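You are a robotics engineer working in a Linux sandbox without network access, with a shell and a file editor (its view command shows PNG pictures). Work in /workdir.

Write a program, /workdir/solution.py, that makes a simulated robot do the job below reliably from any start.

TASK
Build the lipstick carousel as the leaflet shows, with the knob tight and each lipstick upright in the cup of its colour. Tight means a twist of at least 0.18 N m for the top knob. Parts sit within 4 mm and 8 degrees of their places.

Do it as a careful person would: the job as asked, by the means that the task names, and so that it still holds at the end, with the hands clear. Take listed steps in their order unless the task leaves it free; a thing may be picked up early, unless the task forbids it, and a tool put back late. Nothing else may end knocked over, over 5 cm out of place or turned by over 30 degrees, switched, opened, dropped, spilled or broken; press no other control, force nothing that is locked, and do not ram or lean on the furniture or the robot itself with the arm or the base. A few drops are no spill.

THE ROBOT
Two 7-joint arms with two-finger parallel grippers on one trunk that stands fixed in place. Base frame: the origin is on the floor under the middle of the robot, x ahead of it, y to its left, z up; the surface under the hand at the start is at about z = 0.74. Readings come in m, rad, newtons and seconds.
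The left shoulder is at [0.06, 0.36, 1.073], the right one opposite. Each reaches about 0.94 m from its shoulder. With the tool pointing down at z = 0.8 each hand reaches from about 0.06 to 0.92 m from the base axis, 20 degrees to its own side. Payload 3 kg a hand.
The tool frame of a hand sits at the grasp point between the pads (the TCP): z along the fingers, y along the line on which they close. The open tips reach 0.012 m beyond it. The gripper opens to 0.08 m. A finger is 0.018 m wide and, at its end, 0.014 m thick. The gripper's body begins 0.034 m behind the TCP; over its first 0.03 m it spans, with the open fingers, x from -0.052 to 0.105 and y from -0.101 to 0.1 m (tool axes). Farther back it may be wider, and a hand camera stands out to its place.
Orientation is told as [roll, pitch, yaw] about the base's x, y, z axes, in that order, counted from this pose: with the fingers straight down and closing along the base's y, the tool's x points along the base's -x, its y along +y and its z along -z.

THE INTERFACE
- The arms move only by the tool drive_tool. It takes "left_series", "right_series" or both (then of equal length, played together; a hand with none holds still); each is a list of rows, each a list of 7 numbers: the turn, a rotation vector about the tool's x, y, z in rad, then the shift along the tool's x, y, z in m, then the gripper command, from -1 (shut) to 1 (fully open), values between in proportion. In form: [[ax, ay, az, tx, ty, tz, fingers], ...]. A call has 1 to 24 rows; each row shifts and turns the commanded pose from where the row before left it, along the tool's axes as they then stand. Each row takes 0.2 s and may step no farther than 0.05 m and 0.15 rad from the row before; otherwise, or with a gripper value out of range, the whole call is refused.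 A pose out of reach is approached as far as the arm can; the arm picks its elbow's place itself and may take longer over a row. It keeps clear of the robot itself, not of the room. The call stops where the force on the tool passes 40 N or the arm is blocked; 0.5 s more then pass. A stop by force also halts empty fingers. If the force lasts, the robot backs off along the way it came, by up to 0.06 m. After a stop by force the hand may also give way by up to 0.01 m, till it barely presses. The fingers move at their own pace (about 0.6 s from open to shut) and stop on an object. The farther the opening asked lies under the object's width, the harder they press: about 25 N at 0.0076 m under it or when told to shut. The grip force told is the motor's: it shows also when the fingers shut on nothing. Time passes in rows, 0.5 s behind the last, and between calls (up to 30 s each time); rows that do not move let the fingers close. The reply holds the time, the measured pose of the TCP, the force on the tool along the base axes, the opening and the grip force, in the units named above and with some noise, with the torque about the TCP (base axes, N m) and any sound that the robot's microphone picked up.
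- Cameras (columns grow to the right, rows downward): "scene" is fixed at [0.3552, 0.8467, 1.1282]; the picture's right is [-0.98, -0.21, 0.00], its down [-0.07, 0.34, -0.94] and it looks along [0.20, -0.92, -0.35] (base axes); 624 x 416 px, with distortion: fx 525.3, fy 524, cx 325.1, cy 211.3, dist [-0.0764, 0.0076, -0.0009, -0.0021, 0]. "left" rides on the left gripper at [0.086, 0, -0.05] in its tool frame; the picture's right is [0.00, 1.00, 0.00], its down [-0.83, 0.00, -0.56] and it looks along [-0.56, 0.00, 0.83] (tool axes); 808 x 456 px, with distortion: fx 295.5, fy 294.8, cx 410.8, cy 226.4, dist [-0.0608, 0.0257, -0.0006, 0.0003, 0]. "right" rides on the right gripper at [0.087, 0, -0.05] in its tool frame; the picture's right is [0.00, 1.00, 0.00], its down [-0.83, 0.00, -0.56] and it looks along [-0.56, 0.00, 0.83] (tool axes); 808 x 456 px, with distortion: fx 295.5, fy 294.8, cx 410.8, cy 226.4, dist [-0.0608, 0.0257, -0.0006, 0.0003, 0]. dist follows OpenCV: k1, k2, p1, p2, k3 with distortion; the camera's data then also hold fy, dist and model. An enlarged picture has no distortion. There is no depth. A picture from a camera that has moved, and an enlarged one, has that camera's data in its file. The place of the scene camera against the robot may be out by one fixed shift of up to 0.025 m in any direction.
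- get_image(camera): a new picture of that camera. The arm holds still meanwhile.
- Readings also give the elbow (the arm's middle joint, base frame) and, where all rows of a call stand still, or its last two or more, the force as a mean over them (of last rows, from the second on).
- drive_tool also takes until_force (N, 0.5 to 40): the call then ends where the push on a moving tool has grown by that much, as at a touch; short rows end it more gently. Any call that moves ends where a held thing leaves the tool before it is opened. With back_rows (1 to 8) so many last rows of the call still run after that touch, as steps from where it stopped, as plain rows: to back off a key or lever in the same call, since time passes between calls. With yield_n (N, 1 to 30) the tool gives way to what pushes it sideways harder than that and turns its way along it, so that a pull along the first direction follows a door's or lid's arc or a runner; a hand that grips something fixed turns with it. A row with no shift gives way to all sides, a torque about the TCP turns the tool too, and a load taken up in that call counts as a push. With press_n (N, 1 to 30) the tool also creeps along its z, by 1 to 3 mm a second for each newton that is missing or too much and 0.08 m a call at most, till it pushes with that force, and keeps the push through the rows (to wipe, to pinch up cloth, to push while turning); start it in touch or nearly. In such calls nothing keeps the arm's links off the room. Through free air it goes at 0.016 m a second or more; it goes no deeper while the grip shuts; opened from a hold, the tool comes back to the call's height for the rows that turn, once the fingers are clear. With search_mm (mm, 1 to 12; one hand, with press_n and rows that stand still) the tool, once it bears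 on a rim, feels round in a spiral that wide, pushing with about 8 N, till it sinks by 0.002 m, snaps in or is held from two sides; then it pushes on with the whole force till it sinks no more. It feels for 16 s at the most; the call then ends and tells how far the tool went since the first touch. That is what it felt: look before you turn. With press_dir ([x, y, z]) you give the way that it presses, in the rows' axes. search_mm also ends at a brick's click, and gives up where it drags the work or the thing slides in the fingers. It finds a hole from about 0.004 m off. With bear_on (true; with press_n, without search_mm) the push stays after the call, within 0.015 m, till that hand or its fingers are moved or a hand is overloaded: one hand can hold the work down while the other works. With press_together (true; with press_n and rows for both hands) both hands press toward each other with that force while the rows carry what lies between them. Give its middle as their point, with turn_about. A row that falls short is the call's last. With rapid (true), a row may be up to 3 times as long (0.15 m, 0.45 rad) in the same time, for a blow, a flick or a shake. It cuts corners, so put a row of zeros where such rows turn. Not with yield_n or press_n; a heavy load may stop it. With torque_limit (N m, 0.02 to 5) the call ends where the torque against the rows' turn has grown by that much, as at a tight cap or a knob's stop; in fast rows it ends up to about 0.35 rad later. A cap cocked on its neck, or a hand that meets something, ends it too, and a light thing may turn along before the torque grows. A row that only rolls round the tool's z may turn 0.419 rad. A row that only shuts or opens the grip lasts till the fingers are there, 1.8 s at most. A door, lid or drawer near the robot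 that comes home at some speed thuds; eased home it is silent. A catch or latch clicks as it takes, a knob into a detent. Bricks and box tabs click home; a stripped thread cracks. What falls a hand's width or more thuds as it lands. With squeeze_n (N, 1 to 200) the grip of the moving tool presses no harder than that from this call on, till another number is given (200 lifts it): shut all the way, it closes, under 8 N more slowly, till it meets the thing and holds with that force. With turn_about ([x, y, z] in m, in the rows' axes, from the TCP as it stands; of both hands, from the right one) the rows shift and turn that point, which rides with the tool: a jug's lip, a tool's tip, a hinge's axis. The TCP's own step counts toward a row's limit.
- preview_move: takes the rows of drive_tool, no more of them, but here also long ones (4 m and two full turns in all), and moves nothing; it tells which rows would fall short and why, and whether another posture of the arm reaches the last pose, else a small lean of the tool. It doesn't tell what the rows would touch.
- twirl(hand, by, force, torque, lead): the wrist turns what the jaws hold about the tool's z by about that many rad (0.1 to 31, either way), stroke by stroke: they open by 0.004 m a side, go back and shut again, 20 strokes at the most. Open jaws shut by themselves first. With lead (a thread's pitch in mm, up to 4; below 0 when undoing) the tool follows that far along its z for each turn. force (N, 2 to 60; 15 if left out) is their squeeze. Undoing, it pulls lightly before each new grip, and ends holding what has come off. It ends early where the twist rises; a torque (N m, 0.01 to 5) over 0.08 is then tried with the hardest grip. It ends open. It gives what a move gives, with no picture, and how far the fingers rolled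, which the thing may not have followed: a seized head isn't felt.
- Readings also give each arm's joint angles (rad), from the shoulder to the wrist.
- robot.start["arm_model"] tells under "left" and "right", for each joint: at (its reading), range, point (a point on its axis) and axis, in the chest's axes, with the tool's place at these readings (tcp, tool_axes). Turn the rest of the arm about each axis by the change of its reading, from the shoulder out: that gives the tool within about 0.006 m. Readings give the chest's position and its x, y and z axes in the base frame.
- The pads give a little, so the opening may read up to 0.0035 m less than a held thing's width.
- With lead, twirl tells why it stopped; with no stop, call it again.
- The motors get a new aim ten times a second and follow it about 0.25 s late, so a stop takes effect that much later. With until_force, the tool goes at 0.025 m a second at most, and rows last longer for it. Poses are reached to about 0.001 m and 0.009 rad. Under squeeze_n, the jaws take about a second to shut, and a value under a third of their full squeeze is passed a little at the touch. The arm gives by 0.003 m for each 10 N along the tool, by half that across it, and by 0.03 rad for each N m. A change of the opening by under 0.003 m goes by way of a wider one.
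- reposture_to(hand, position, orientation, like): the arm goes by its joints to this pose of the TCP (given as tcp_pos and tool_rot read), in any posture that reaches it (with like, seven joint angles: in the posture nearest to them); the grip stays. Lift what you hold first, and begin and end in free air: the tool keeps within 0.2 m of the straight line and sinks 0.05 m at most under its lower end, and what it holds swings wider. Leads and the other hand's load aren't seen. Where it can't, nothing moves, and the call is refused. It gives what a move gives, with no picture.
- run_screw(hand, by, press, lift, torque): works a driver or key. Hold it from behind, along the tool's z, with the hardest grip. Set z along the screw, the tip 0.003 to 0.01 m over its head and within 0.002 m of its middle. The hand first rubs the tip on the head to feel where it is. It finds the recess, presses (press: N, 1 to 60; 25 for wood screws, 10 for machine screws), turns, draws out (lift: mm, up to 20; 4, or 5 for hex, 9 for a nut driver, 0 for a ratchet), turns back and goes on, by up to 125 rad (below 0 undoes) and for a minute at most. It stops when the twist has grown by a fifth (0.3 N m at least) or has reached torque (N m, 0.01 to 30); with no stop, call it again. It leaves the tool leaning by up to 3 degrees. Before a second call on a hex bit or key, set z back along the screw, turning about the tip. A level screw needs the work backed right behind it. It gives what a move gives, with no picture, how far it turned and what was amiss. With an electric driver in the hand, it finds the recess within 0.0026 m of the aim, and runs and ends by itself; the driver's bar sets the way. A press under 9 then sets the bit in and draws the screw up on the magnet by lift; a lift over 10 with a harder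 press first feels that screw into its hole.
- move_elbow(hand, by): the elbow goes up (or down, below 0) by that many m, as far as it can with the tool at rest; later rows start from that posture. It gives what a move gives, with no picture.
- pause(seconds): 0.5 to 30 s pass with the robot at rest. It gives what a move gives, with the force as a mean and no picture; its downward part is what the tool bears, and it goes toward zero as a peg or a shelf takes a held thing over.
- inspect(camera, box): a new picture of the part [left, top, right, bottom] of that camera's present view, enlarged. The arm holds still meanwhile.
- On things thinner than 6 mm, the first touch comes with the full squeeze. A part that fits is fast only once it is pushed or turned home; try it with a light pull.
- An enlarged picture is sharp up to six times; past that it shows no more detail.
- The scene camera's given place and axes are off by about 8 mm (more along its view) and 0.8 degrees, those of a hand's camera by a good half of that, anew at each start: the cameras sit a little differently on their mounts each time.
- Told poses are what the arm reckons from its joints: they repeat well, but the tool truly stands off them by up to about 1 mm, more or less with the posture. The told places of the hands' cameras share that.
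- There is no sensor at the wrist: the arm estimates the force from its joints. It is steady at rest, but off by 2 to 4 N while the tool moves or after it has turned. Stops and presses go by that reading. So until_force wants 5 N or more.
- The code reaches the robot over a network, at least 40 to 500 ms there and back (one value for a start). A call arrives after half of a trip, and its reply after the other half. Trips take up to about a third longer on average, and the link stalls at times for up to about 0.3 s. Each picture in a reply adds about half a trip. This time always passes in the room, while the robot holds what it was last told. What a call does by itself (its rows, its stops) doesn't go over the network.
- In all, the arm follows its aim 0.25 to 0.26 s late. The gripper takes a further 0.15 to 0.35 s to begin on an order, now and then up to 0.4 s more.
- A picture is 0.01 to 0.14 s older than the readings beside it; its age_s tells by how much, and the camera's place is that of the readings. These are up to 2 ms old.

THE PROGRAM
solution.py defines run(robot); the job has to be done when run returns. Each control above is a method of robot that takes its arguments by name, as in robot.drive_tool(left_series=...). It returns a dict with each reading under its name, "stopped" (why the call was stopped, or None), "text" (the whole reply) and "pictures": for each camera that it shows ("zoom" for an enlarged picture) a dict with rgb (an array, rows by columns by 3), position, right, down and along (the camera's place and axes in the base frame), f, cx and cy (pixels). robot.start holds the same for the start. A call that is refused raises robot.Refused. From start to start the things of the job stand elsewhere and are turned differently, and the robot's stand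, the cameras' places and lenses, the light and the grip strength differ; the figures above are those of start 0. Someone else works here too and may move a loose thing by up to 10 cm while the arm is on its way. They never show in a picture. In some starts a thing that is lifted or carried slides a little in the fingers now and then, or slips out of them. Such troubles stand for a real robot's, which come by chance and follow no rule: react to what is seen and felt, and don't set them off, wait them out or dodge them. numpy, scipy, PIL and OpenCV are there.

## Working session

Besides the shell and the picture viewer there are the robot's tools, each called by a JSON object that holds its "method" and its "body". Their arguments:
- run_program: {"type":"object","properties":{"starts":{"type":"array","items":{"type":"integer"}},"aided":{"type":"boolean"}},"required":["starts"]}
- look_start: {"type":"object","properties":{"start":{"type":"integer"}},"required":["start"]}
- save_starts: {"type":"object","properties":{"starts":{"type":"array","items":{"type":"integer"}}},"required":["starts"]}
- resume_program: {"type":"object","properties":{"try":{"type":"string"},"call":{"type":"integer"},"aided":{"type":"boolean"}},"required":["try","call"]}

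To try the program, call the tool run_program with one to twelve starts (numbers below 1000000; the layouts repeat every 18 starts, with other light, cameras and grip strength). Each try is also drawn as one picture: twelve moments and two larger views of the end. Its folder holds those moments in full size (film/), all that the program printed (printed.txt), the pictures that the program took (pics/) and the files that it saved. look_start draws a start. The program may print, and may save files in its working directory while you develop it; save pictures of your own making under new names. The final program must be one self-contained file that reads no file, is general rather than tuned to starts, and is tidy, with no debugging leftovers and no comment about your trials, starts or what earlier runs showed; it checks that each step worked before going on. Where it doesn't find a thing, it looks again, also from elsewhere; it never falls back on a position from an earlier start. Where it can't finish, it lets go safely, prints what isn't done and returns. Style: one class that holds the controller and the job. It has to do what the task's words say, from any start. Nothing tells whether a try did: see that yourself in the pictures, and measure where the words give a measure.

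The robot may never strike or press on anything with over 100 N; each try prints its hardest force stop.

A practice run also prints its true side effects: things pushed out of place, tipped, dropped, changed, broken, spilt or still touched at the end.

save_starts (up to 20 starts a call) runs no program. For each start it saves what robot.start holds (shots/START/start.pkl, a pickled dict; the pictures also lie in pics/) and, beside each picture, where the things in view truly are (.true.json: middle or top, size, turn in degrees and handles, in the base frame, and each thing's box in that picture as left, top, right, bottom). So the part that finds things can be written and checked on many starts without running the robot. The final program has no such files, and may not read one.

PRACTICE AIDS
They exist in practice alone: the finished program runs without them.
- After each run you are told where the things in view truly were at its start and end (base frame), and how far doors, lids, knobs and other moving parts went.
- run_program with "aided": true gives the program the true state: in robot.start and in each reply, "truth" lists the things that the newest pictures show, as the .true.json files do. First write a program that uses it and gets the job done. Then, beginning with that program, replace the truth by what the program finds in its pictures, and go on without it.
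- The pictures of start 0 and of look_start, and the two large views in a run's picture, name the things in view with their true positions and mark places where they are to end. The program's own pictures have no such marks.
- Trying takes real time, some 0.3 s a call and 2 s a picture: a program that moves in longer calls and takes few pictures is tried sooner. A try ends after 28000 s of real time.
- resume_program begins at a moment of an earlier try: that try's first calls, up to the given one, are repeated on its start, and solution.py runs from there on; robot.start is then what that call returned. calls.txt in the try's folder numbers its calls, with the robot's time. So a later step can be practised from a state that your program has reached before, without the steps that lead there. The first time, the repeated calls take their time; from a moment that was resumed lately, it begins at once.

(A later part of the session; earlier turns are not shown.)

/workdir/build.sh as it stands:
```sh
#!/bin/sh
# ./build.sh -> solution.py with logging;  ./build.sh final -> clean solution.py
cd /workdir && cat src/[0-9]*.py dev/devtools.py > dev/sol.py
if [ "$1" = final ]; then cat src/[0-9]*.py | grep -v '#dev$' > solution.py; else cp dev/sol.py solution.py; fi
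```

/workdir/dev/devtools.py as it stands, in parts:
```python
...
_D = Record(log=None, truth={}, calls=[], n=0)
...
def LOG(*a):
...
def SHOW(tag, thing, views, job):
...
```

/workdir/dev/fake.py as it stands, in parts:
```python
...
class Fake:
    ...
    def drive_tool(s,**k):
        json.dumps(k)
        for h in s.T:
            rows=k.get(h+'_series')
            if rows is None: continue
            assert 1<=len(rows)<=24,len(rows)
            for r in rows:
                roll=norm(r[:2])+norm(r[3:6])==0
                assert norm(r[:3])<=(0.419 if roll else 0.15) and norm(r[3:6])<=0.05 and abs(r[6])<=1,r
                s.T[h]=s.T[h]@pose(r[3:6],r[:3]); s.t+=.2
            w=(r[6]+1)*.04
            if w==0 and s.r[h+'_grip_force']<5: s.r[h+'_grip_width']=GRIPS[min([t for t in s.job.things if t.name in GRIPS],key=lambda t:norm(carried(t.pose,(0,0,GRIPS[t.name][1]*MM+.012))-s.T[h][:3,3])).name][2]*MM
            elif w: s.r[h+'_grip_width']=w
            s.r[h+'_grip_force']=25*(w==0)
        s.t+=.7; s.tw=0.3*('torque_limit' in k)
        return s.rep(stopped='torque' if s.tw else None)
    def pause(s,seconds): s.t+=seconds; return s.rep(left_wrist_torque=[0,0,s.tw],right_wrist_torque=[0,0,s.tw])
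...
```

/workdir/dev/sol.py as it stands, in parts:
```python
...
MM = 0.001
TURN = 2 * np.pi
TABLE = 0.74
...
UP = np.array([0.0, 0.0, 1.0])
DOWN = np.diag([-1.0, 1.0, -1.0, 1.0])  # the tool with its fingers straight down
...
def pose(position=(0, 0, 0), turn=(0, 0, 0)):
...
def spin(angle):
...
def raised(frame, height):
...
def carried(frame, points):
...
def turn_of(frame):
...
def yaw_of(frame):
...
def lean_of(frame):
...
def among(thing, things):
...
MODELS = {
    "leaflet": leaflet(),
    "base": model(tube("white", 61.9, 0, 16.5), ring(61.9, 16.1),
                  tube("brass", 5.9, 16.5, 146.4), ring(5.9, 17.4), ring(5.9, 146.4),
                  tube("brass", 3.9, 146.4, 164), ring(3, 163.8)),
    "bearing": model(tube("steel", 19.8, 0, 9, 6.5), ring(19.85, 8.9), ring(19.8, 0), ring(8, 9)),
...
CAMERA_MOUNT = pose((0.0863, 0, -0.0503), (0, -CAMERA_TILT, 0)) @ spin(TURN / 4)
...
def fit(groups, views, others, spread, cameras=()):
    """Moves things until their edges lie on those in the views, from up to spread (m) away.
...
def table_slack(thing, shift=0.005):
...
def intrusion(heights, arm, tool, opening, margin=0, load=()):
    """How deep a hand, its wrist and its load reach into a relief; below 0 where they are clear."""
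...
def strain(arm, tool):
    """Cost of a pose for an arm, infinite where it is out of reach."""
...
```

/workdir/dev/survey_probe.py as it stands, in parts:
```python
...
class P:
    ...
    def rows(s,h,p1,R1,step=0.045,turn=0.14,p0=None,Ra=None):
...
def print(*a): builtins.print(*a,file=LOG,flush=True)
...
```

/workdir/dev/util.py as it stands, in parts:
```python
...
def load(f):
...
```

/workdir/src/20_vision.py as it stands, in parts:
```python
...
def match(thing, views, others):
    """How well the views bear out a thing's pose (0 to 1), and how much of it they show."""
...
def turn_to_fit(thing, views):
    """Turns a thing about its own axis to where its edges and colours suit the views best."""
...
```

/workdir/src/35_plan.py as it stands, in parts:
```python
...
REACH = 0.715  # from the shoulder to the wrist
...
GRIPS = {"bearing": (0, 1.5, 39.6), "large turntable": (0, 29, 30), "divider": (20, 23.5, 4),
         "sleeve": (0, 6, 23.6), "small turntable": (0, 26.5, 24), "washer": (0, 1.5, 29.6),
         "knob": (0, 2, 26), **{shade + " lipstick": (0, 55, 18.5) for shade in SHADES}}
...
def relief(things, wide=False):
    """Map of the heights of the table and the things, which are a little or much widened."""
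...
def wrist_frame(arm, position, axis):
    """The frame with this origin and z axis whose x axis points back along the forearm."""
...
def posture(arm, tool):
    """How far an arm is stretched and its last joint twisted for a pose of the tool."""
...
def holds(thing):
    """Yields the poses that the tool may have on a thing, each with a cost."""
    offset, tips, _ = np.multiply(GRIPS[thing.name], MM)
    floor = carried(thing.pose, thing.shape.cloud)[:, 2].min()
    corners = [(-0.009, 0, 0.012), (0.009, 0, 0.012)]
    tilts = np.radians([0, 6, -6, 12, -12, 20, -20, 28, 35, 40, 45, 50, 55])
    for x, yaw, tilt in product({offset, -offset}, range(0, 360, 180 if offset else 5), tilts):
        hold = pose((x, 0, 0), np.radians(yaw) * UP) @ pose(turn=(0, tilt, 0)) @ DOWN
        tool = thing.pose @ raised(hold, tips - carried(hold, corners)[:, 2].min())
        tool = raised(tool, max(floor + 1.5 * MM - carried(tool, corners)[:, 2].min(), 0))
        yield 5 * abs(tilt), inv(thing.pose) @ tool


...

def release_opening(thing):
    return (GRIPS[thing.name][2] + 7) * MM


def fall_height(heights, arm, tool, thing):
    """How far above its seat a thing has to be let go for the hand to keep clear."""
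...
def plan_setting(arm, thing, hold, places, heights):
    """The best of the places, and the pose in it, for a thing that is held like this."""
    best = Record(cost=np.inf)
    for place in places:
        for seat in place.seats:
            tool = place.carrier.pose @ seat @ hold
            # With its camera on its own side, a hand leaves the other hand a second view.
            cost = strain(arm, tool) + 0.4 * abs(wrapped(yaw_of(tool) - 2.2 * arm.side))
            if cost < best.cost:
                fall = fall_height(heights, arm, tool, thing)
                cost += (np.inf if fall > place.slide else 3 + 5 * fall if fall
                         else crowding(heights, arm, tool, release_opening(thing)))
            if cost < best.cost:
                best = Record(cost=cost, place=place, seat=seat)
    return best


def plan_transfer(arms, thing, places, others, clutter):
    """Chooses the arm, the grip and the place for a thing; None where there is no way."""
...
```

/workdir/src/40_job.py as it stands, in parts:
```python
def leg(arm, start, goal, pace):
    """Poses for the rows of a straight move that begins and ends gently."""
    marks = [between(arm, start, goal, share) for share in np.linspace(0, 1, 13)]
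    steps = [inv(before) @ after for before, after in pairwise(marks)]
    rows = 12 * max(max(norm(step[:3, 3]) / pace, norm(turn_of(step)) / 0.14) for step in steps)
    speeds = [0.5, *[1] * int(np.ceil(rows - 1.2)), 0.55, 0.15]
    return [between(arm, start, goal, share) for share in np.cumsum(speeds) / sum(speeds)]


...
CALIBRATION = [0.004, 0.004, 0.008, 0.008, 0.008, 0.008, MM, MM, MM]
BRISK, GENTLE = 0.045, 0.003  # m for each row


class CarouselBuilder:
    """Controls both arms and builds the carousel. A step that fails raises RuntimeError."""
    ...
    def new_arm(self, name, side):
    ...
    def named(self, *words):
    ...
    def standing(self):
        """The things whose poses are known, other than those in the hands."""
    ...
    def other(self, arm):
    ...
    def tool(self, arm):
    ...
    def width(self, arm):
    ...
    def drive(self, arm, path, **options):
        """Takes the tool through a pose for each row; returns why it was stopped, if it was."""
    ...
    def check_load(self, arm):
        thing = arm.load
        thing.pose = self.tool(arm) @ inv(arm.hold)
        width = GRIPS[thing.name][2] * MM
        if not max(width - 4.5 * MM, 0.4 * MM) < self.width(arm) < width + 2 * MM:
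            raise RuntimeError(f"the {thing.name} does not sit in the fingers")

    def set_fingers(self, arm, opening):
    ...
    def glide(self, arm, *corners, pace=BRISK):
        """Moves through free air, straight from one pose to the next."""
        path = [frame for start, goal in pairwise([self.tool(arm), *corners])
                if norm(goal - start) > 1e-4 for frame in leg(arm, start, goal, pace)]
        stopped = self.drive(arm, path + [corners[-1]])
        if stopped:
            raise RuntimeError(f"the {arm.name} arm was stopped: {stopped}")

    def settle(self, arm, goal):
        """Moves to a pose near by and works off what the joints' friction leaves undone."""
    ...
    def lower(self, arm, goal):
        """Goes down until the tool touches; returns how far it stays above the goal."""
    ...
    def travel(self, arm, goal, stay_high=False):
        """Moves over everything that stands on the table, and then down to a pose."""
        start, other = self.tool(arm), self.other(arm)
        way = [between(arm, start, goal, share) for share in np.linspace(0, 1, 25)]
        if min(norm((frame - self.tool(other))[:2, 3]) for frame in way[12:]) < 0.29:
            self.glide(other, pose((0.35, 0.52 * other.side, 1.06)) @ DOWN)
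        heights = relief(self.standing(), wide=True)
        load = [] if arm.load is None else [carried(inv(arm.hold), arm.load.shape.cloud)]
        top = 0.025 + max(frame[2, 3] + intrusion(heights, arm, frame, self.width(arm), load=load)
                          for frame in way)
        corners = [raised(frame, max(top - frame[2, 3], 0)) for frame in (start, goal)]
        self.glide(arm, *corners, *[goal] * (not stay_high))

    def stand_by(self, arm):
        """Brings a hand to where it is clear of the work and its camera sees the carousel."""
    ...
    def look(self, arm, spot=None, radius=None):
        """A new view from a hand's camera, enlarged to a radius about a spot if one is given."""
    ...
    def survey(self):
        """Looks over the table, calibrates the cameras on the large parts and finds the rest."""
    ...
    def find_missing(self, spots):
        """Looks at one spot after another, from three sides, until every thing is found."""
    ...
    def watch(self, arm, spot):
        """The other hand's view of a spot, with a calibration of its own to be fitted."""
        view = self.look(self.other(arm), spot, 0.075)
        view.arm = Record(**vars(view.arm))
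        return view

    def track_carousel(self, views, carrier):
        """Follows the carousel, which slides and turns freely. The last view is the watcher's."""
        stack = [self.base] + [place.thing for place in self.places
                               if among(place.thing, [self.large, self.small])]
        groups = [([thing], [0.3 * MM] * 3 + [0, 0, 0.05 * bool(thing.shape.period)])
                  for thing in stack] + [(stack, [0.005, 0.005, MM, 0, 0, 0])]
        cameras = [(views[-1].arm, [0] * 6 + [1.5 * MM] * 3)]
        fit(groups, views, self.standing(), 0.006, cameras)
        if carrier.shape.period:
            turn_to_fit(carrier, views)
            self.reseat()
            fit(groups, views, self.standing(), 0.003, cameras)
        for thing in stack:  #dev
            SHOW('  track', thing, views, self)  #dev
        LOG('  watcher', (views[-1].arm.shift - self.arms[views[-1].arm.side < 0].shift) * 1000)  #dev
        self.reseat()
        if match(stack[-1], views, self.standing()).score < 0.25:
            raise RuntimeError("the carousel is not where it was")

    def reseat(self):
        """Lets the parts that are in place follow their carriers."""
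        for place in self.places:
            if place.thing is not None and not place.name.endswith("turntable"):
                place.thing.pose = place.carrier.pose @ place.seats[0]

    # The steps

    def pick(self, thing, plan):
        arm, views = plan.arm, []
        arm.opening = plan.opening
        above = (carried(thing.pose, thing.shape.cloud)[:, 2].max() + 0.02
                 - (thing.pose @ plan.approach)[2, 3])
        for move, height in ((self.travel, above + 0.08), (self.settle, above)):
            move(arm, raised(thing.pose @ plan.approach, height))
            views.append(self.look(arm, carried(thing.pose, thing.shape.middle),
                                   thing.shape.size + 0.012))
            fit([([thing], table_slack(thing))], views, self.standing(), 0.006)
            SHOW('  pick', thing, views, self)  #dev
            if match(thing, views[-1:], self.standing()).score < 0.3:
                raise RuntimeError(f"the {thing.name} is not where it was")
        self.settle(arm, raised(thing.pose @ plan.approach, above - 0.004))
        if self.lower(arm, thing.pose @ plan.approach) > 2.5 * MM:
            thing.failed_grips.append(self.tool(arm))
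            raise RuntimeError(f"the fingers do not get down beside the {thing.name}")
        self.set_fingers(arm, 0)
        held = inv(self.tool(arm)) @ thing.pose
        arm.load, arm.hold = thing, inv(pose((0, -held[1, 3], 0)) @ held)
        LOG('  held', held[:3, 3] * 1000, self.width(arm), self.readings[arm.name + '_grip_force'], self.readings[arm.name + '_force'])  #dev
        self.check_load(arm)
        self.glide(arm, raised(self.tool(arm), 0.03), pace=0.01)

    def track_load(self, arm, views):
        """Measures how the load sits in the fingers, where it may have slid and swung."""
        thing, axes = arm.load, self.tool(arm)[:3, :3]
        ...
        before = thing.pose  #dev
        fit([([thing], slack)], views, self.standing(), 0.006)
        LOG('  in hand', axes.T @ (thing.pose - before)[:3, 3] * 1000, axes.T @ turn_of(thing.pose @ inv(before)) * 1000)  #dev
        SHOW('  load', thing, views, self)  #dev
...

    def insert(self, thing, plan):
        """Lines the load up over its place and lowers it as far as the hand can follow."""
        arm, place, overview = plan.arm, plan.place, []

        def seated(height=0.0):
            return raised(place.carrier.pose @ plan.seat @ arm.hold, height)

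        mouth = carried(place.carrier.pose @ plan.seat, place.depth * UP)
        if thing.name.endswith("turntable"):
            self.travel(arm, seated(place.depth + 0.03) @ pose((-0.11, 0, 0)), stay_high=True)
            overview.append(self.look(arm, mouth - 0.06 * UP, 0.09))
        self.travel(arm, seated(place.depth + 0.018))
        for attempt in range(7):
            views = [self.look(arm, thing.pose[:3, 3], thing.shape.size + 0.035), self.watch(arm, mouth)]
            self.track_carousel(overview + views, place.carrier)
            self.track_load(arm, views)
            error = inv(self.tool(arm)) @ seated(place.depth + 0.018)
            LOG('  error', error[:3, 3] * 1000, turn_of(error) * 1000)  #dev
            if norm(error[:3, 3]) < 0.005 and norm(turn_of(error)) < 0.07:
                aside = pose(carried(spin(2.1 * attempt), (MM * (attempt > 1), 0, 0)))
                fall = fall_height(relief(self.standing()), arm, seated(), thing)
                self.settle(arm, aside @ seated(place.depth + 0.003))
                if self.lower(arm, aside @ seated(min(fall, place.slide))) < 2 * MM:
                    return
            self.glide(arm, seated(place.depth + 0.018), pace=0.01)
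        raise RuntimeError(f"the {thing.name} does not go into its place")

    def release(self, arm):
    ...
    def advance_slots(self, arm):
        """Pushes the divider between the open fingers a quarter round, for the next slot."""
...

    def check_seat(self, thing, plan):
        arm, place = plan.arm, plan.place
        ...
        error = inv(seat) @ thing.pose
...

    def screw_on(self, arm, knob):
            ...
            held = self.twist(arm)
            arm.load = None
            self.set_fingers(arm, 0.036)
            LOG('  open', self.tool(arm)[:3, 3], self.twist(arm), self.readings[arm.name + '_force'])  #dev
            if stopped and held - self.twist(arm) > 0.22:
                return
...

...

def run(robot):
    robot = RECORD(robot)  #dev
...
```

```bash
cd /workdir
cp -r src dev/src_v2 && python - <<'EOF'
import re
p='src/40_job.py'; s=open(p).read()
def sub(a,b,n=1):
    global s
    assert s.count(a)>=1,a
    s=s.replace(a,b) if n==0 else s.replace(a,b,n)
def between(a,b,new):
    global s
    i=s.index(a); j=s.index(b,i); s=s[:i]+new+s[j:]
sub('''def leg(arm, start, goal, pace):''','''def within_reach(arm, tool):
    """The pose, drawn in toward the shoulder where it would overstretch the arm."""
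    inward = (arm.shoulder - tool[:3, 3]) * (1, 1, 0)
    return pose(inward / norm(inward) * max(posture(arm, tool)[0] - REACH, 0)) @ tool


def leg(arm, start, goal, pace):''')
sub('''        path = [frame for start, goal in pairwise([self.tool(arm), *corners])
                if norm(goal - start) > 1e-4 for frame in leg(arm, start, goal, pace)]
''','''        corners = [within_reach(arm, corner) for corner in corners]
        path = [within_reach(arm, frame) for start, goal in pairwise([self.tool(arm), *corners])
                if norm(goal - start) > 1e-4 for frame in leg(arm, start, goal, pace)]
''')
sub('''        start, other = self.tool(arm), self.other(arm)
''','''        start, goal, other = self.tool(arm), within_reach(arm, goal), self.other(arm)
''')
sub('''        heights = relief(self.standing(), wide=True)
''','''        heights = relief(self.standing(), wide=True).clip(TABLE + 0.075)
''')
between('    def track_carousel','    # The steps','''    def track(self, arm, views, carrier):
        """Follows the carousel, which slides and turns freely, and the hand's load, which may
        have slid and swung in the fingers. The last view is the other hand's.
        """
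        self.base.pose[2, 3] = TABLE
        self.reseat(self.places)
        discs = [place.thing for place in self.places
                 if among(place.thing, [self.large, self.small])]
        groups = [([self.base, *discs], [1.5 * MM, 1.5 * MM, MM, 0, 0, 0]),
                  *(([disc], [0.3 * MM] * 3 + [0, 0, 0.05]) for disc in discs)]
        cameras = [(views[-1].arm, [0] * 6 + [1.5 * MM] * 3)]
        fit(groups, views, self.standing(), 0.006, cameras)
        if carrier.shape.period:
            turn_to_fit(carrier, views)
            self.reseat(self.places)
        if arm.load is not None:
            before = arm.load.pose  #dev
            axes, yaw = self.tool(arm)[:3, :3], 0.02 * bool(arm.load.shape.period)
            groups.append(([arm.load], block_diag(axes, axes) * [0.004, MM, 0.004, 0.01, 0.06, yaw]))
        fit(groups, views, self.standing(), 0.006, cameras)
        self.reseat([place for place in self.places if place.carrier is not self.base])
        for thing in [self.base, *discs]:  #dev
            SHOW('  track', thing, views, self)  #dev
        LOG('  watcher', (views[-1].arm.shift - self.arms[views[-1].arm.side < 0].shift) * 1000)  #dev
        if match([self.base, *discs][-1], views, self.standing()).score < 0.25:
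            raise RuntimeError("the carousel is not where it was")
        if arm.load is not None:
            LOG('  in hand', axes.T @ (arm.load.pose - before)[:3, 3] * 1000, axes.T @ turn_of(arm.load.pose @ inv(before)) * 1000)  #dev
            SHOW('  load', arm.load, views, self)  #dev
            if match(arm.load, views, self.standing()).score < 0.25:
                raise RuntimeError(f"the {arm.load.name} is not seen in the fingers")
            arm.hold = inv(arm.load.pose) @ self.tool(arm)

    def reseat(self, places):
        """Lets the parts in these places follow their carriers; a turntable keeps its turn."""
        for place in places:
            if place.thing is not None:
                seat = place.carrier.pose @ place.seats[0]
                if place.name.endswith("turntable"):
                    seat = pose(seat[:3, 3], yaw_of(place.thing.pose) * UP)
                place.thing.pose = seat

''')
sub('''            fit([([thing], table_slack(thing))], views, self.standing(), 0.006)
''','''            fit([([thing], slack)], views, self.standing(), 0.006)
''')
sub('''        arm.opening = plan.opening
''','''        arm.opening = plan.opening
        # A divider is seen edge-on here, which tells little of its length and height.
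        shifts = (0.4, 3, 0.4) if thing.name == "divider" else (3, 3, 1)
        slack = block_diag(thing.pose[:3, :3] * shifts * MM, np.diag(table_slack(thing)[3:]))
''')
between('    def track_load','    def release','''    def insert(self, thing, plan):
        """Lines the load up over its place and lowers it as far as the hand can follow."""
        arm, place = plan.arm, plan.place

        def seated(height=0.0):
            return raised(place.carrier.pose @ plan.seat @ arm.hold, height)

        self.travel(arm, seated(place.depth + 0.018))
        for attempt in range(7):
            mouth = carried(place.carrier.pose @ plan.seat, place.depth * UP)
            views = [self.look(arm, thing.pose[:3, 3], thing.shape.size + 0.035),
                     self.watch(arm, mouth)]
            self.track(arm, views, place.carrier)
            error = inv(self.tool(arm)) @ seated(place.depth + 0.018)
            LOG('  error', error[:3, 3] * 1000, turn_of(error) * 1000)  #dev
            if norm(error[:3, 3]) < 0.005 and norm(turn_of(error)) < 0.07:
                aside = pose(carried(spin(2.1 * attempt), (MM * (attempt > 1), 0, 0)))
                fall = fall_height(relief(self.standing()), arm, seated(), thing)
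                self.settle(arm, aside @ seated(place.depth + 0.003))
                if self.lower(arm, aside @ seated(min(fall, place.slide))) < 2 * MM:
                    return
            self.glide(arm, seated(place.depth + 0.018), pace=0.01)
        raise RuntimeError(f"the {thing.name} does not go into its place")

''')
sub('''        view = self.look(self.other(arm), spot, 0.075)
''','''        view = self.look(self.other(arm), spot - 0.3 * (spot[2] - TABLE) * UP, 0.095)
''')
between('    def check_seat','def run(robot)','''    def check_seat(self, arm, thing, place, seat):
        """Lifts the open hand and makes sure that the thing has stayed in its place."""
        thing.pose = place.carrier.pose @ seat
        self.glide(arm, raised(self.tool(arm), 0.08), pace=0.025)
        middle = carried(thing.pose, thing.shape.middle)
        views = [self.look(arm, middle, thing.shape.size + 0.035), self.watch(arm, middle)]
        self.track(arm, views, place.carrier)
        thing.pose = seat = place.carrier.pose @ seat
        lean = 0.003 if place.carrier is self.base else 0.03
        slack = [MM, MM, 0.003, lean, lean, 0.1 * bool(thing.shape.period)]
        fit([([thing], slack)], views, self.standing(), 0.004)
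        error = inv(seat) @ thing.pose
        LOG('  seat', error[:3, 3] * 1000, turn_of(error) * 1000)  #dev
        SHOW('  seat', thing, views, self)  #dev
        if (match(thing, views, self.standing()).score < 0.3 or norm(error[:3, 3]) > 0.003
                or lean_of(error) > 0.12):
            raise RuntimeError(f"the {thing.name} is not seen in its place")
        place.thing = thing

    def roll(self, arm, steps, **options):
        start = self.tool(arm)
        self.drive(arm, [start @ spin(angle) for angle in np.cumsum(steps)], **options)

    def tighten(self, place):
        """Turns the knob down in strokes, pressing so that the base does not turn along. The
        twist is what the wrist is relieved of when the fingers open.
        """
        place.seats, knob, twist = [pose(0.1544 * UP)], place.thing, 0

        def grip(arm, angle):
            axis = carried(self.base.pose @ place.seats[0], 0.0175 * UP)
            return wrist_frame(arm, axis, -UP) @ spin(arm.side * TURN / 8 + angle)

        arm = min(self.arms, key=lambda arm: abs(posture(arm, grip(arm, 0))[0] - 0.5))
        self.stand_by(self.other(arm))
        arm.opening = 0.04
        self.travel(arm, raised(grip(arm, -STROKE), 0.045))
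        spot = knob.pose[:3, 3]
        place.thing = None
        self.track(arm, [self.look(arm, spot - 0.03 * UP, 0.08), self.watch(arm, spot)], self.small)
        self.settle(arm, raised(grip(arm, -STROKE), 0.03))
        for _ in range(45):
            angle = posture(arm, self.tool(arm))[1]
            if angle > STROKE - 1:
                self.roll(arm, [(-STROKE - angle) / 12] * 12)
                angle = -STROKE
            self.settle(arm, grip(arm, angle))
            self.set_fingers(arm, 0)
            if abs(self.width(arm) - GRIPS["knob"][2] * MM) > 0.003:
                raise RuntimeError("the knob is not on the post")
            if twist < 0.1:
                self.roll(arm, [0, 0] + [0.3] * int((STROKE - angle) / 0.3 - 1),
                          press_n=14, torque_limit=0.25)
            self.roll(arm, [0, 0, 0, 0.15, 0.12, 0.06, 0.03, 0.015, 0.008], press_n=14)
            LOG('  stroke', round(angle, 1), round(posture(arm, self.tool(arm))[1], 1), self.tool(arm)[:3, 3], self.width(arm), self.readings[arm.name + '_force'], self.readings[arm.name + '_joint angles'])  #dev
            twist = self.readings[arm.name + "_wrist_torque"][2]
            self.set_fingers(arm, 0.036)
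            twist -= self.readings[arm.name + "_wrist_torque"][2]
            LOG('  twist', twist, self.readings['t'], PEEK(self, self.other(arm)))  #dev
            if twist > TIGHT:
                self.check_seat(arm, knob, place, place.seats[0])
                print(f"The knob is tight at {twist:.2f} N m.")
                return
        raise RuntimeError("the knob does not get tight")

    def put_back(self, arm, spot):
        """Sets the load down at the pose that it was taken from."""
        thing = arm.load
        self.travel(arm, raised(spot @ arm.hold, 0.03))
        self.settle(arm, raised(spot @ arm.hold, 0.025))
        self.lower(arm, spot @ arm.hold)
        self.release(arm)
        thing.pose = spot

    def install(self, name):
        """Brings a part of this name to a free place for it, trying anew after a setback."""
        places = [place for place in self.places if place.name == name and place.thing is None]
        thing = next(thing for thing in self.named(name)
                     if not among(thing, [place.thing for place in self.places]))
        if thing is self.small:
            self.base.pose = pose(self.base.pose[:3, 3], (yaw_of(self.large.pose) - TURN / 8) * UP)
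        for _ in range(3):
            plan = plan_transfer(self.arms, thing, places if name == "divider" else places[:1],
                                 self.standing(), self.clutter)
            if plan is None:
                raise RuntimeError(f"there is no way to grip the {name}")
            LOG('==', name, self.readings['t'], plan.arm.name, round(plan.cost, 1), plan.opening, posture(plan.arm, thing.pose @ plan.approach), lean_of(plan.hold @ DOWN))  #dev
            spot = thing.pose
            try:
                self.stand_by(self.other(plan.arm))
                self.pick(thing, plan)
                self.insert(thing, plan)
                self.release(plan.arm)
                if name == "divider" and len(places) > 1:
                    self.advance_slots(plan.arm)
                self.check_seat(plan.arm, thing, plan.place, plan.seat)
                if name == "knob":
                    self.tighten(plan.place)
                return
            except RuntimeError as setback:
                print("Trying again:", setback)
                LOG('SETBACK', setback, [(self.width(a), self.tool(a)[:3, 3]) for a in self.arms], self.readings['t'])  #dev
                if plan.arm.load is not None:
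                    self.put_back(plan.arm, spot)
                spots, thing.pose = [thing.pose[:2, 3], spot[:2, 3]], None
                self.glide(plan.arm, raised(self.tool(plan.arm), 0.05))
                self.find_missing(spots)
        raise RuntimeError(f"the {name} could not be put in its place")

    def build(self):
        try:
            self.survey()
            for name in [place.name for place in self.places]:
                self.install(name)
            print("The carousel is built.")
        except (RuntimeError, self.robot.Refused) as trouble:
            print(f"Stopped: {trouble}. Not in place:",
                  ", ".join(place.name for place in self.places if place.thing is None))
            return
        for arm in self.arms:
            self.stand_by(arm)


''')
sub('''            raise RuntimeError(f"the {thing.name} does not sit in the fingers")
''','''            arm.load = None
            self.set_fingers(arm, self.width(arm) + 0.01)
            raise RuntimeError(f"the {thing.name} does not sit in the fingers")
''')
sub('''BRISK, GENTLE = 0.045, 0.003  # m for each row
''','''BRISK, GENTLE = 0.045, 0.003  # m for each row
STROKE = 1.9  # rad that the hand turns the knob, either side of the wrist's middle
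TIGHT = 0.27  # N m; leaves a margin over 0.18 for the error of the reading
''')
open(p,'w').write(s)
p='src/35_plan.py'; s=open(p).read()
sub("20, -20, 28, 35, 40,","20, -20, 28, 35, -38, 40,")
sub("3 + 5 * fall if fall","3 + 5 * fall + 4 * (fall > 0.085) if fall")
open(p,'w').write(s)
open('dev/devtools.py','a').write('''def PEEK(job, arm):
    if not _D.truth: return ''
    job.look(arm, job.base.pose[:3, 3] + 0.165 * UP, 0.02)
    return [(t['name'][:8], t['centre'], t['yaw']) for t in job.robot.recent[-1] if t['name'] in ('top knob', 'carousel base')]
''')
EOF
./build.sh && sed -i "s/s.t+=.7; s.tw=0.3\*('torque_limit' in k)/s.t+=.7; s.tw=0.3*('press_n' in k)/; s/return s.rep(stopped='torque' if s.tw else None)/return s.rep(left_wrist_torque=[0,0,s.tw],right_wrist_torque=[0,0,s.tw])/" dev/fake.py && time python dev/p1.py && time python dev/fake.py
```

```text
1: bea:r0.7+7.6 f103 | lar:l0.1+3.4 f66 | div:r1.8+0.5 | div:r1.3+1.0 | div:r0.1+1.7 | div:r0.1+1.8 | sle:r0.8+3.3 f43 | bea:l1.5+3.2 t6 f25 | sma:r0.1+0.5 | was:l0.4+0.0 | kno:l0.4+0.0 | red:r0.0+0.4 | ora:r0.0+0.1 | bei:r0.1+0.3 | pin:r0.0+0.7 | pur:r0.0+0.2 | bro:r0.0+3.2 |  21s
0: bea:l0.2+7.6 f103 | lar:l0.1+3.4 f66 | div:r1.3+0.5 | div:r1.4+1.1 | div:r1.3+1.3 | div:r0.2+2.6 | sle:l0.5+3.3 f43 | bea:r0.3+3.2 f26 | sma:r0.0+0.4 | was:l5.6+0.1 a22 | kno:l1.8+0.0 t12 | red:r0.0+0.4 | ora:r0.0+0.1 | bei:r0.0+0.4 | pin:r0.0+0.6 | pur:r1.1+0.2 t6 | bro:r0.0+3.1 |  34s
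2: bea:r1.0+7.6 f103 | lar:l0.0+3.4 f66 | div:r1.5+0.5 t6 | div:r0.5+1.0 | div:r1.2+1.7 | div:r0.0+1.8 | sle:l0.5+3.3 f43 | bea:l0.8+3.2 f26 | sma:r0.0+0.5 | was:l1.5+0.0 | kno:l1.5+0.0 | red:r0.0+0.1 | ora:l0.0+0.1 | bei:r0.0+0.4 | pin:r0.1+0.1 | pur:l0.1+0.1 | bro:r0.1+3.2 |  30s
3: bea:l0.2+7.5 f103 | lar:l0.0+3.4 f66 | div:r1.3+0.5 | div:r1.3+1.1 | div:r1.5+1.3 t6 | div:l4.9+0.7 t12 | sle:l0.5+3.2 f43 | bea:l0.6+3.2 f26 | sma:r0.0+0.5 | was:l0.9+0.0 t6 | kno:l5.0+0.0 t20 | red:r0.0+0.1 | ora:r0.0+0.6 | bei:r0.0+0.4 | pin:r0.1+0.3 | pur:r0.0+0.6 | bro:r0.0+3.2 |  21s
4: bea:l0.9+7.6 f103 | lar:l0.1+3.4 f66 | div:r1.3+0.5 | div:r1.3+1.1 | div:r1.5+1.6 t6 | div:r0.1+1.8 | sle:l0.9+3.3 f43 | bea:l2.2+3.2 t12 f24 | sma:r0.1+0.5 | was:l0.3+0.0 | kno:l0.3+0.0 | red:r0.0+0.1 | ora:l0.0+0.1 | bei:r0.2+0.4 | pin:r1.0+0.1 t6 | pur:l0.1+0.0 | bro:r0.0+3.2 |  24s
5: bea:l0.7+7.6 f103 | lar:l0.1+3.4 f66 | div:r1.7+0.5 | div:r1.5+1.1 t6 | div:r0.4+1.3 | div:r0.1+3.0 | 
  NONE sleeve [0.925 0.333 0.74 ]
bea:l0.8+3.2 f26 | sma:r0.1+0.4 | was:l0.3+0.0 | kno:l1.2+0.0 | red:l0.0+0.4 | ora:r0.0+0.6 | bei:r0.1+0.4 | pin:r0.0+0.1 | pur:r0.0+0.6 | bro:r0.0+3.2 |  25s
6: bea:l0.8+7.6 f103 | lar:l0.1+3.4 f66 | div:r2.1+0.1 t12 | div:r1.4+1.1 | div:r0.1+1.3 | div:r0.1+2.4 | sle:l0.2+3.3 f43 | bea:r0.7+3.2 f26 | sma:r0.0+0.4 | was:l0.2+0.1 | kno:l0.4+0.1 | red:r0.0+0.4 | ora:r0.0+0.1 | bei:r0.0+0.4 | pin:r1.0+0.6 t6 | pur:r1.0+0.2 t6 | bro:r0.1+3.1 |  22s
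7: bea:l0.2+7.6 f103 | lar:l0.0+3.4 f66 | div:r1.5+0.5 t6 | div:r1.2+1.1 | div:r1.8+1.4 | div:r0.9+1.8 | sle:l1.5+3.3 f43 | bea:l0.5+3.2 f26 | sma:r0.1+0.5 | was:l0.3+0.0 | kno:l0.2+0.0 | red:r0.0+0.1 | ora:r0.0+0.6 | bei:r0.0+0.4 | pin:r0.7+0.1 | pur:l0.5+0.0 | bro:r0.0+3.4 |  20s
7: bea:l0.3+7.6 f103 | lar:l0.0+3.4 f66 | div:r1.5+0.5 t6 | div:r2.5+1.1 | div:l3.2+0.5 t6 | div:r0.9+1.9 | sle:l0.9+3.3 f43 | bea:l0.2+3.2 f26 | sma:r0.1+0.5 | was:l0.2+0.0 | kno:l0.2+0.0 | red:r0.0+0.1 | ora:r0.0+0.6 | bei:r0.0+0.4 | pin:r0.7+0.1 | pur:l0.5+0.1 | bro:r0.0+3.2 |  20s
8: bea:l0.7+7.6 f103 | lar:l0.1+3.4 f66 | div:r1.3+0.5 | div:r1.7+1.1 t6 | div:r0.1+1.3 | div:r0.6+2.5 | sle:r1.4+3.3 f43 | bea:l0.8+3.2 f26 | sma:r0.0+0.4 | was:l0.1+0.1 | kno:l2.3+0.1 t6 | red:r0.0+0.4 | ora:r0.0+0.1 | bei:r0.0+0.3 | pin:r0.0+0.6 | pur:r0.0+0.1 | bro:r0.0+3.1 |  30s
9: bea:r3.3+7.6 t6 f102 | lar:l0.1+3.4 f66 | div:r1.4+0.5 | div:r1.3+1.1 | div:r0.1+1.3 | div:r0.1+2.3 | sle:l1.2+3.3 t6 f42 | bea:r1.1+3.2 f26 | sma:r0.0+0.4 | was:l10.5+0.2 t50 | kno:l1.3+0.1 t6 | red:r0.6+0.4 t6 | ora:r0.4+0.1 | bei:r0.0+0.3 | pin:r0.1+0.7 | pur:r0.0+0.1 | bro:r0.5+3.1 |  28s
10: bea:l0.2+7.6 f103 | lar:l0.1+3.4 f66 | div:r1.8+0.5 t6 | div:r1.3+1.1 | div:r1.8+1.3 t6 | div:r0.1+2.4 | sle:l0.3+3.3 f43 | bea:l0.5+3.2 f26 | sma:r0.1+0.4 | was:l0.3+0.0 | kno:l0.5+0.0 | red:r0.0+0.0 | ora:r0.0+0.6 | bei:r0.0+0.4 | pin:r0.0+0.1 | pur:r0.0+0.6 | bro:r0.0+3.2 |  16s
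12: bea:l0.9+7.6 t6 f102 | lar:l0.1+3.4 f66 | div:r1.3+0.5 | div:r1.8+1.1 | div:r0.1+1.3 | div:r0.1+2.1 | sle:l0.7+3.3 f43 | bea:l0.4+3.2 f26 | sma:r0.1+0.5 | was:l0.3+0.0 | kno:l0.6+0.0 | red:r0.0+0.1 | ora:r0.0+0.6 | bei:r0.0+0.4 | pin:r0.1+0.1 | pur:l0.1+0.1 | bro:r0.0+3.2 |  20s
13: bea:l0.2+7.6 f103 | lar:l0.1+3.4 f66 | div:r1.3+0.5 | div:r1.5+1.1 t6 | div:r1.3+1.3 | div:l9.7+1.3 t38 | sle:l2.2+3.3 f43 | bea:l0.3+3.2 f26 | sma:r0.1+0.4 | was:l0.8+0.0 | kno:l0.8+0.0 | red:r0.0+0.0 | ora:l0.0+0.0 | bei:r0.1+0.4 | pin:r0.0+0.2 | pur:r0.0+0.6 | bro:r0.0+3.2 |  20s
11: bea:r0.2+7.6 f103 | lar:l0.1+3.4 f66 | div:r1.8+0.5 | div:r1.5+1.1 t6 | div:r0.1+1.3 | div:r0.1+2.0 | sle:l0.4+3.3 f43 | bea:l0.3+3.2 f26 | sma:r0.1+0.5 | 
  NONE washer [0.72  0.089 0.74 ]
kno:l0.4+0.0 | red:r0.0+0.4 | ora:r0.5+0.1 | bei:r0.0+0.3 | pin:r0.0+0.7 | pur:l0.1+0.7 | bro:r0.1+3.2 |  42s
15: bea:l0.4+7.6 f103 | lar:l0.1+3.4 f66 | div:r1.3+0.5 | div:r1.3+1.1 | div:r1.4+1.8 | div:r0.6+2.0 | sle:l0.7+3.3 f43 | bea:l0.3+3.2 f26 | sma:r0.0+0.6 | was:l0.2+0.1 | kno:l0.5+0.1 | red:r0.0+0.1 | ora:l0.1+0.1 | bei:r0.0+0.4 | pin:r0.1+0.1 | pur:r0.0+0.6 | bro:r0.0+3.2 |  20s
14: bea:l0.8+7.5 t6 f102 | lar:l0.1+3.4 f66 | div:r1.8+0.5 | div:r0.1+1.1 | div:r1.3+1.3 | div:r0.1+2.7 | sle:l0.3+3.3 f43 | bea:r1.5+3.2 f26 | sma:r0.1+0.4 | was:l0.6+0.0 | kno:l0.4+0.0 | red:l0.9+0.0 | ora:r0.0+0.1 | bei:r0.3+0.3 | pin:r0.0+0.7 | pur:r0.0+0.1 | bro:r0.0+3.1 |  22s
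16: bea:l0.2+7.6 f103 | lar:l0.1+3.4 f66 | div:r2.3+0.5 t6 | div:r1.8+1.1 t6 | div:r1.5+1.3 t6 | div:r0.1+2.2 | sle:l0.5+3.3 f43 | bea:r0.3+3.2 f26 | sma:r0.1+0.5 | was:l0.1+0.0 | kno:l0.5+0.0 | red:r0.0+0.1 | ora:r0.0+0.6 | bei:r0.0+0.4 | pin:r0.0+0.1 | pur:r0.0+0.6 | bro:r0.0+3.2 |  17s
17: bea:l0.8+7.6 f103 | lar:l0.0+3.4 f66 | div:r1.8+0.5 | div:r1.5+1.3 t6 | div:r0.1+1.9 | div:l1.7+1.9 | sle:r0.5+3.3 f43 | bea:l0.8+3.2 f26 | sma:r0.1+0.4 | was:l0.2+0.0 | kno:l0.7+0.0 | red:l0.4+0.4 | ora:r0.0+0.6 | bei:r0.1+0.4 | pin:r0.2+0.1 | pur:l0.0+0.0 | bro:r0.0+3.2 |  21s
real	3m56.937s
user	7m42.600s
sys	0m0.790s
multiprocessing.pool.RemoteTraceback: 
"""
Traceback (most recent call last):
  File "/workdir/dev/fake.py", line 45, in one
    t0=time.time(); job.build(); print(f'--- layout {num(f)%18} t={robot.t:.0f} pics={robot.pics} cpu={time.time()-t0:.0f}\n'+'\n'.join(l for l in out if len(sys.argv)==2 or '!' in l or 'SETB' in l),flush=True)
                    ~~~~~~~~~^^
  File "/workdir/dev/sol.py", line 1299, in build
    self.install(name)
    ~~~~~~~~~~~~^^^^^^
  File "/workdir/dev/sol.py", line 1280, in install
    self.advance_slots(plan.arm)
    ~~~~~~~~~~~~~~~~~~^^^^^^^^^^
  File "/workdir/dev/sol.py", line 1184, in advance_slots
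    self.reseat()
    ~~~~~~~~~~~^^
TypeError: CarouselBuilder.reseat() missing 1 required positional argument: 'places'
"""

The above exception was the direct cause of the following exception:

Traceback (most recent call last):
  File "/workdir/dev/fake.py", line 48, in <module>
    Pool(2).map(one,[f for f in FILES if len(sys.argv)<2 or str(num(f)%18) in sys.argv],1)
    ~~~~~~~~~~~^^^^^^^^^^^^^^^^^^^^^^^^^^^^^^^^^^^^^^^^^^^^^^^^^^^^^^^^^^^^^^^^^^^^^^^^^^^
TypeError: CarouselBuilder.reseat() missing 1 required positional argument: 'places'

real	1m52.837s
user	3m31.125s
sys	0m0.979s
```

```bash
cd /workdir && sed -i 's/self.reseat()$/self.reseat(self.places)/' src/40_job.py && ./build.sh && cat > dev/p3.py <<'EOF'
from util import *
arm=new_arm('left'); base=Record(name='base',shape=MODELS['base'],pose=pose((0.55,0,.74)))
b=Record(name='bearing',shape=MODELS['bearing'],pose=raised(base.pose,0.0168))
H=relief([base])
for tilt in (-55,-50,-45,-42,-38,-35,-30,0,30,35,40,45,50,55):
    hold=pose(turn=(0,np.radians(tilt),0))@DOWN
    tool=b.pose@raised(hold,0.0015-carried(hold,[(-0.009, 0, 0.012), (0.009, 0, 0.012)])[:,2].min())
    print(tilt,[round(1000*intrusion(H,arm,tool,0.047,m)) for m in (0,1,2,3,6)],carried(tool,CAMERA_MOUNT[:3,3])-base.pose[:3,3],strain(arm,tool))
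EOF
python dev/p3.py; cat dev/p2.py
```

```text
-55 [17, 45, 62, 62, 67] [-0.091  0.    -0.009] 0.22594349488024804
-50 [64, 67, 67, 69, 93] [-0.094  0.    -0.001] 0.21241140749937903
-45 [69, 71, 75, 75, 95] [-0.097  0.     0.008] 0.1998749729242265
-42 [72, 75, 92, 92, 98] [-0.098  0.     0.013] 0.19297374777395726
-38 [92, 92, 94, 94, 97] [-0.099  0.     0.02 ] 0.18456855956809967
-35 [91, 94, 94, 97, 99] [-0.1    0.     0.025] 0.17886982203983826
-30 [93, 96, 96, 96, 101] [-0.1    0.     0.034] 0.1704831553795789
0 [100, 101, 102, 103, 106] [-0.086  0.     0.081] 0.14190311714671933
30 [93, 96, 96, 96, 101] [-0.05  0.    0.12] 0.13453610146756417
35 [91, 94, 94, 97, 99] [-0.042  0.     0.124] 0.13461192444773715
40 [74, 92, 92, 95, 97] [-0.034  0.     0.127] 0.1350286956415293
45 [37, 39, 75, 75, 95] [-0.025  0.     0.13 ] 0.13579491708612831
50 [38, 39, 40, 41, 93] [-0.017  0.     0.131] 0.1369281232290873
55 [36, 37, 39, 40, 42] [-0.008  0.     0.132] 1.1615329087734092
from util import *
det=pickle.load(open('my/det.pkl','rb'))
for st,name,fix in ((113,'sleeve',(0.925,0.333,0.74)),(117,'washer',None),(111,'knob',None)):
    f=[f for f in FILES if num(f)==st][0]; A,T=det[f]; arm=new_arm('left')
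    T=[Record(name=n,shape=MODELS[n],pose=p) for n,p in T]
    t=[t for t in T if t.name==name][0]
    if fix: t.pose=pose(fix)
    print(st,name,t.pose[:3,3],'leaflet',T[0].pose[:3,3],yaw_of(T[0].pose))
    H=relief([o for o in T if o is not t and 'large' not in o.name and o.name!='sleeve']); w=GRIPS[name][2]*MM; res=[]
    for yaw,tilt,sh in product(range(60,260,5),range(5,66,5),(-1,-.5,0,.5,1)):
        hold=pose((0,0,0),np.radians(yaw)*UP)@pose(turn=(0,np.radians(tilt),0))@DOWN
        tool=t.pose@raised(hold,GRIPS[name][1]*MM-carried(hold,[(-0.009,0,0.012),(0.009,0,0.012)])[:,2].min())@pose((0,sh*(0.037-w/2),0))
        s,tw=posture(arm,tool)
        if s>0.719 or abs(tw)>2.85: continue
        op=0.08 if abs(sh)==1 else w+0.01+2*abs(sh)*(0.037-w/2)
        m=next((m for m in (12,6,3,0) if intrusion(H,arm,tool,op,m)<=0),-1)
        if m>=0: res.append((m,yaw,tilt,sh,round(s,4),round(tw,2)))
    for m in (12,6,3,0): print(m,sorted([r[1:] for r in res if r[0]==m],key=lambda r:r[3])[:9])
```

```bash
cd /workdir && sed -i 's/28, 35, -38, 40,/28, 35, 40,/; s/3 + 5 \* fall + 4 \* (fall > 0.085) if fall/3 + 5 * fall if fall/' src/35_plan.py && ./build.sh && time python dev/fake.py 10 9 3
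```

```text
The knob is tight at 0.30 N m.
The carousel is built.
--- layout 3 t=526 pics=118 cpu=26

The knob is tight at 0.30 N m.
The carousel is built.
--- layout 9 t=560 pics=118 cpu=36

The knob is tight at 0.30 N m.
The carousel is built.
--- layout 10 t=533 pics=118 cpu=22

real	0m49.023s
user	1m23.914s
sys	0m0.760s
```

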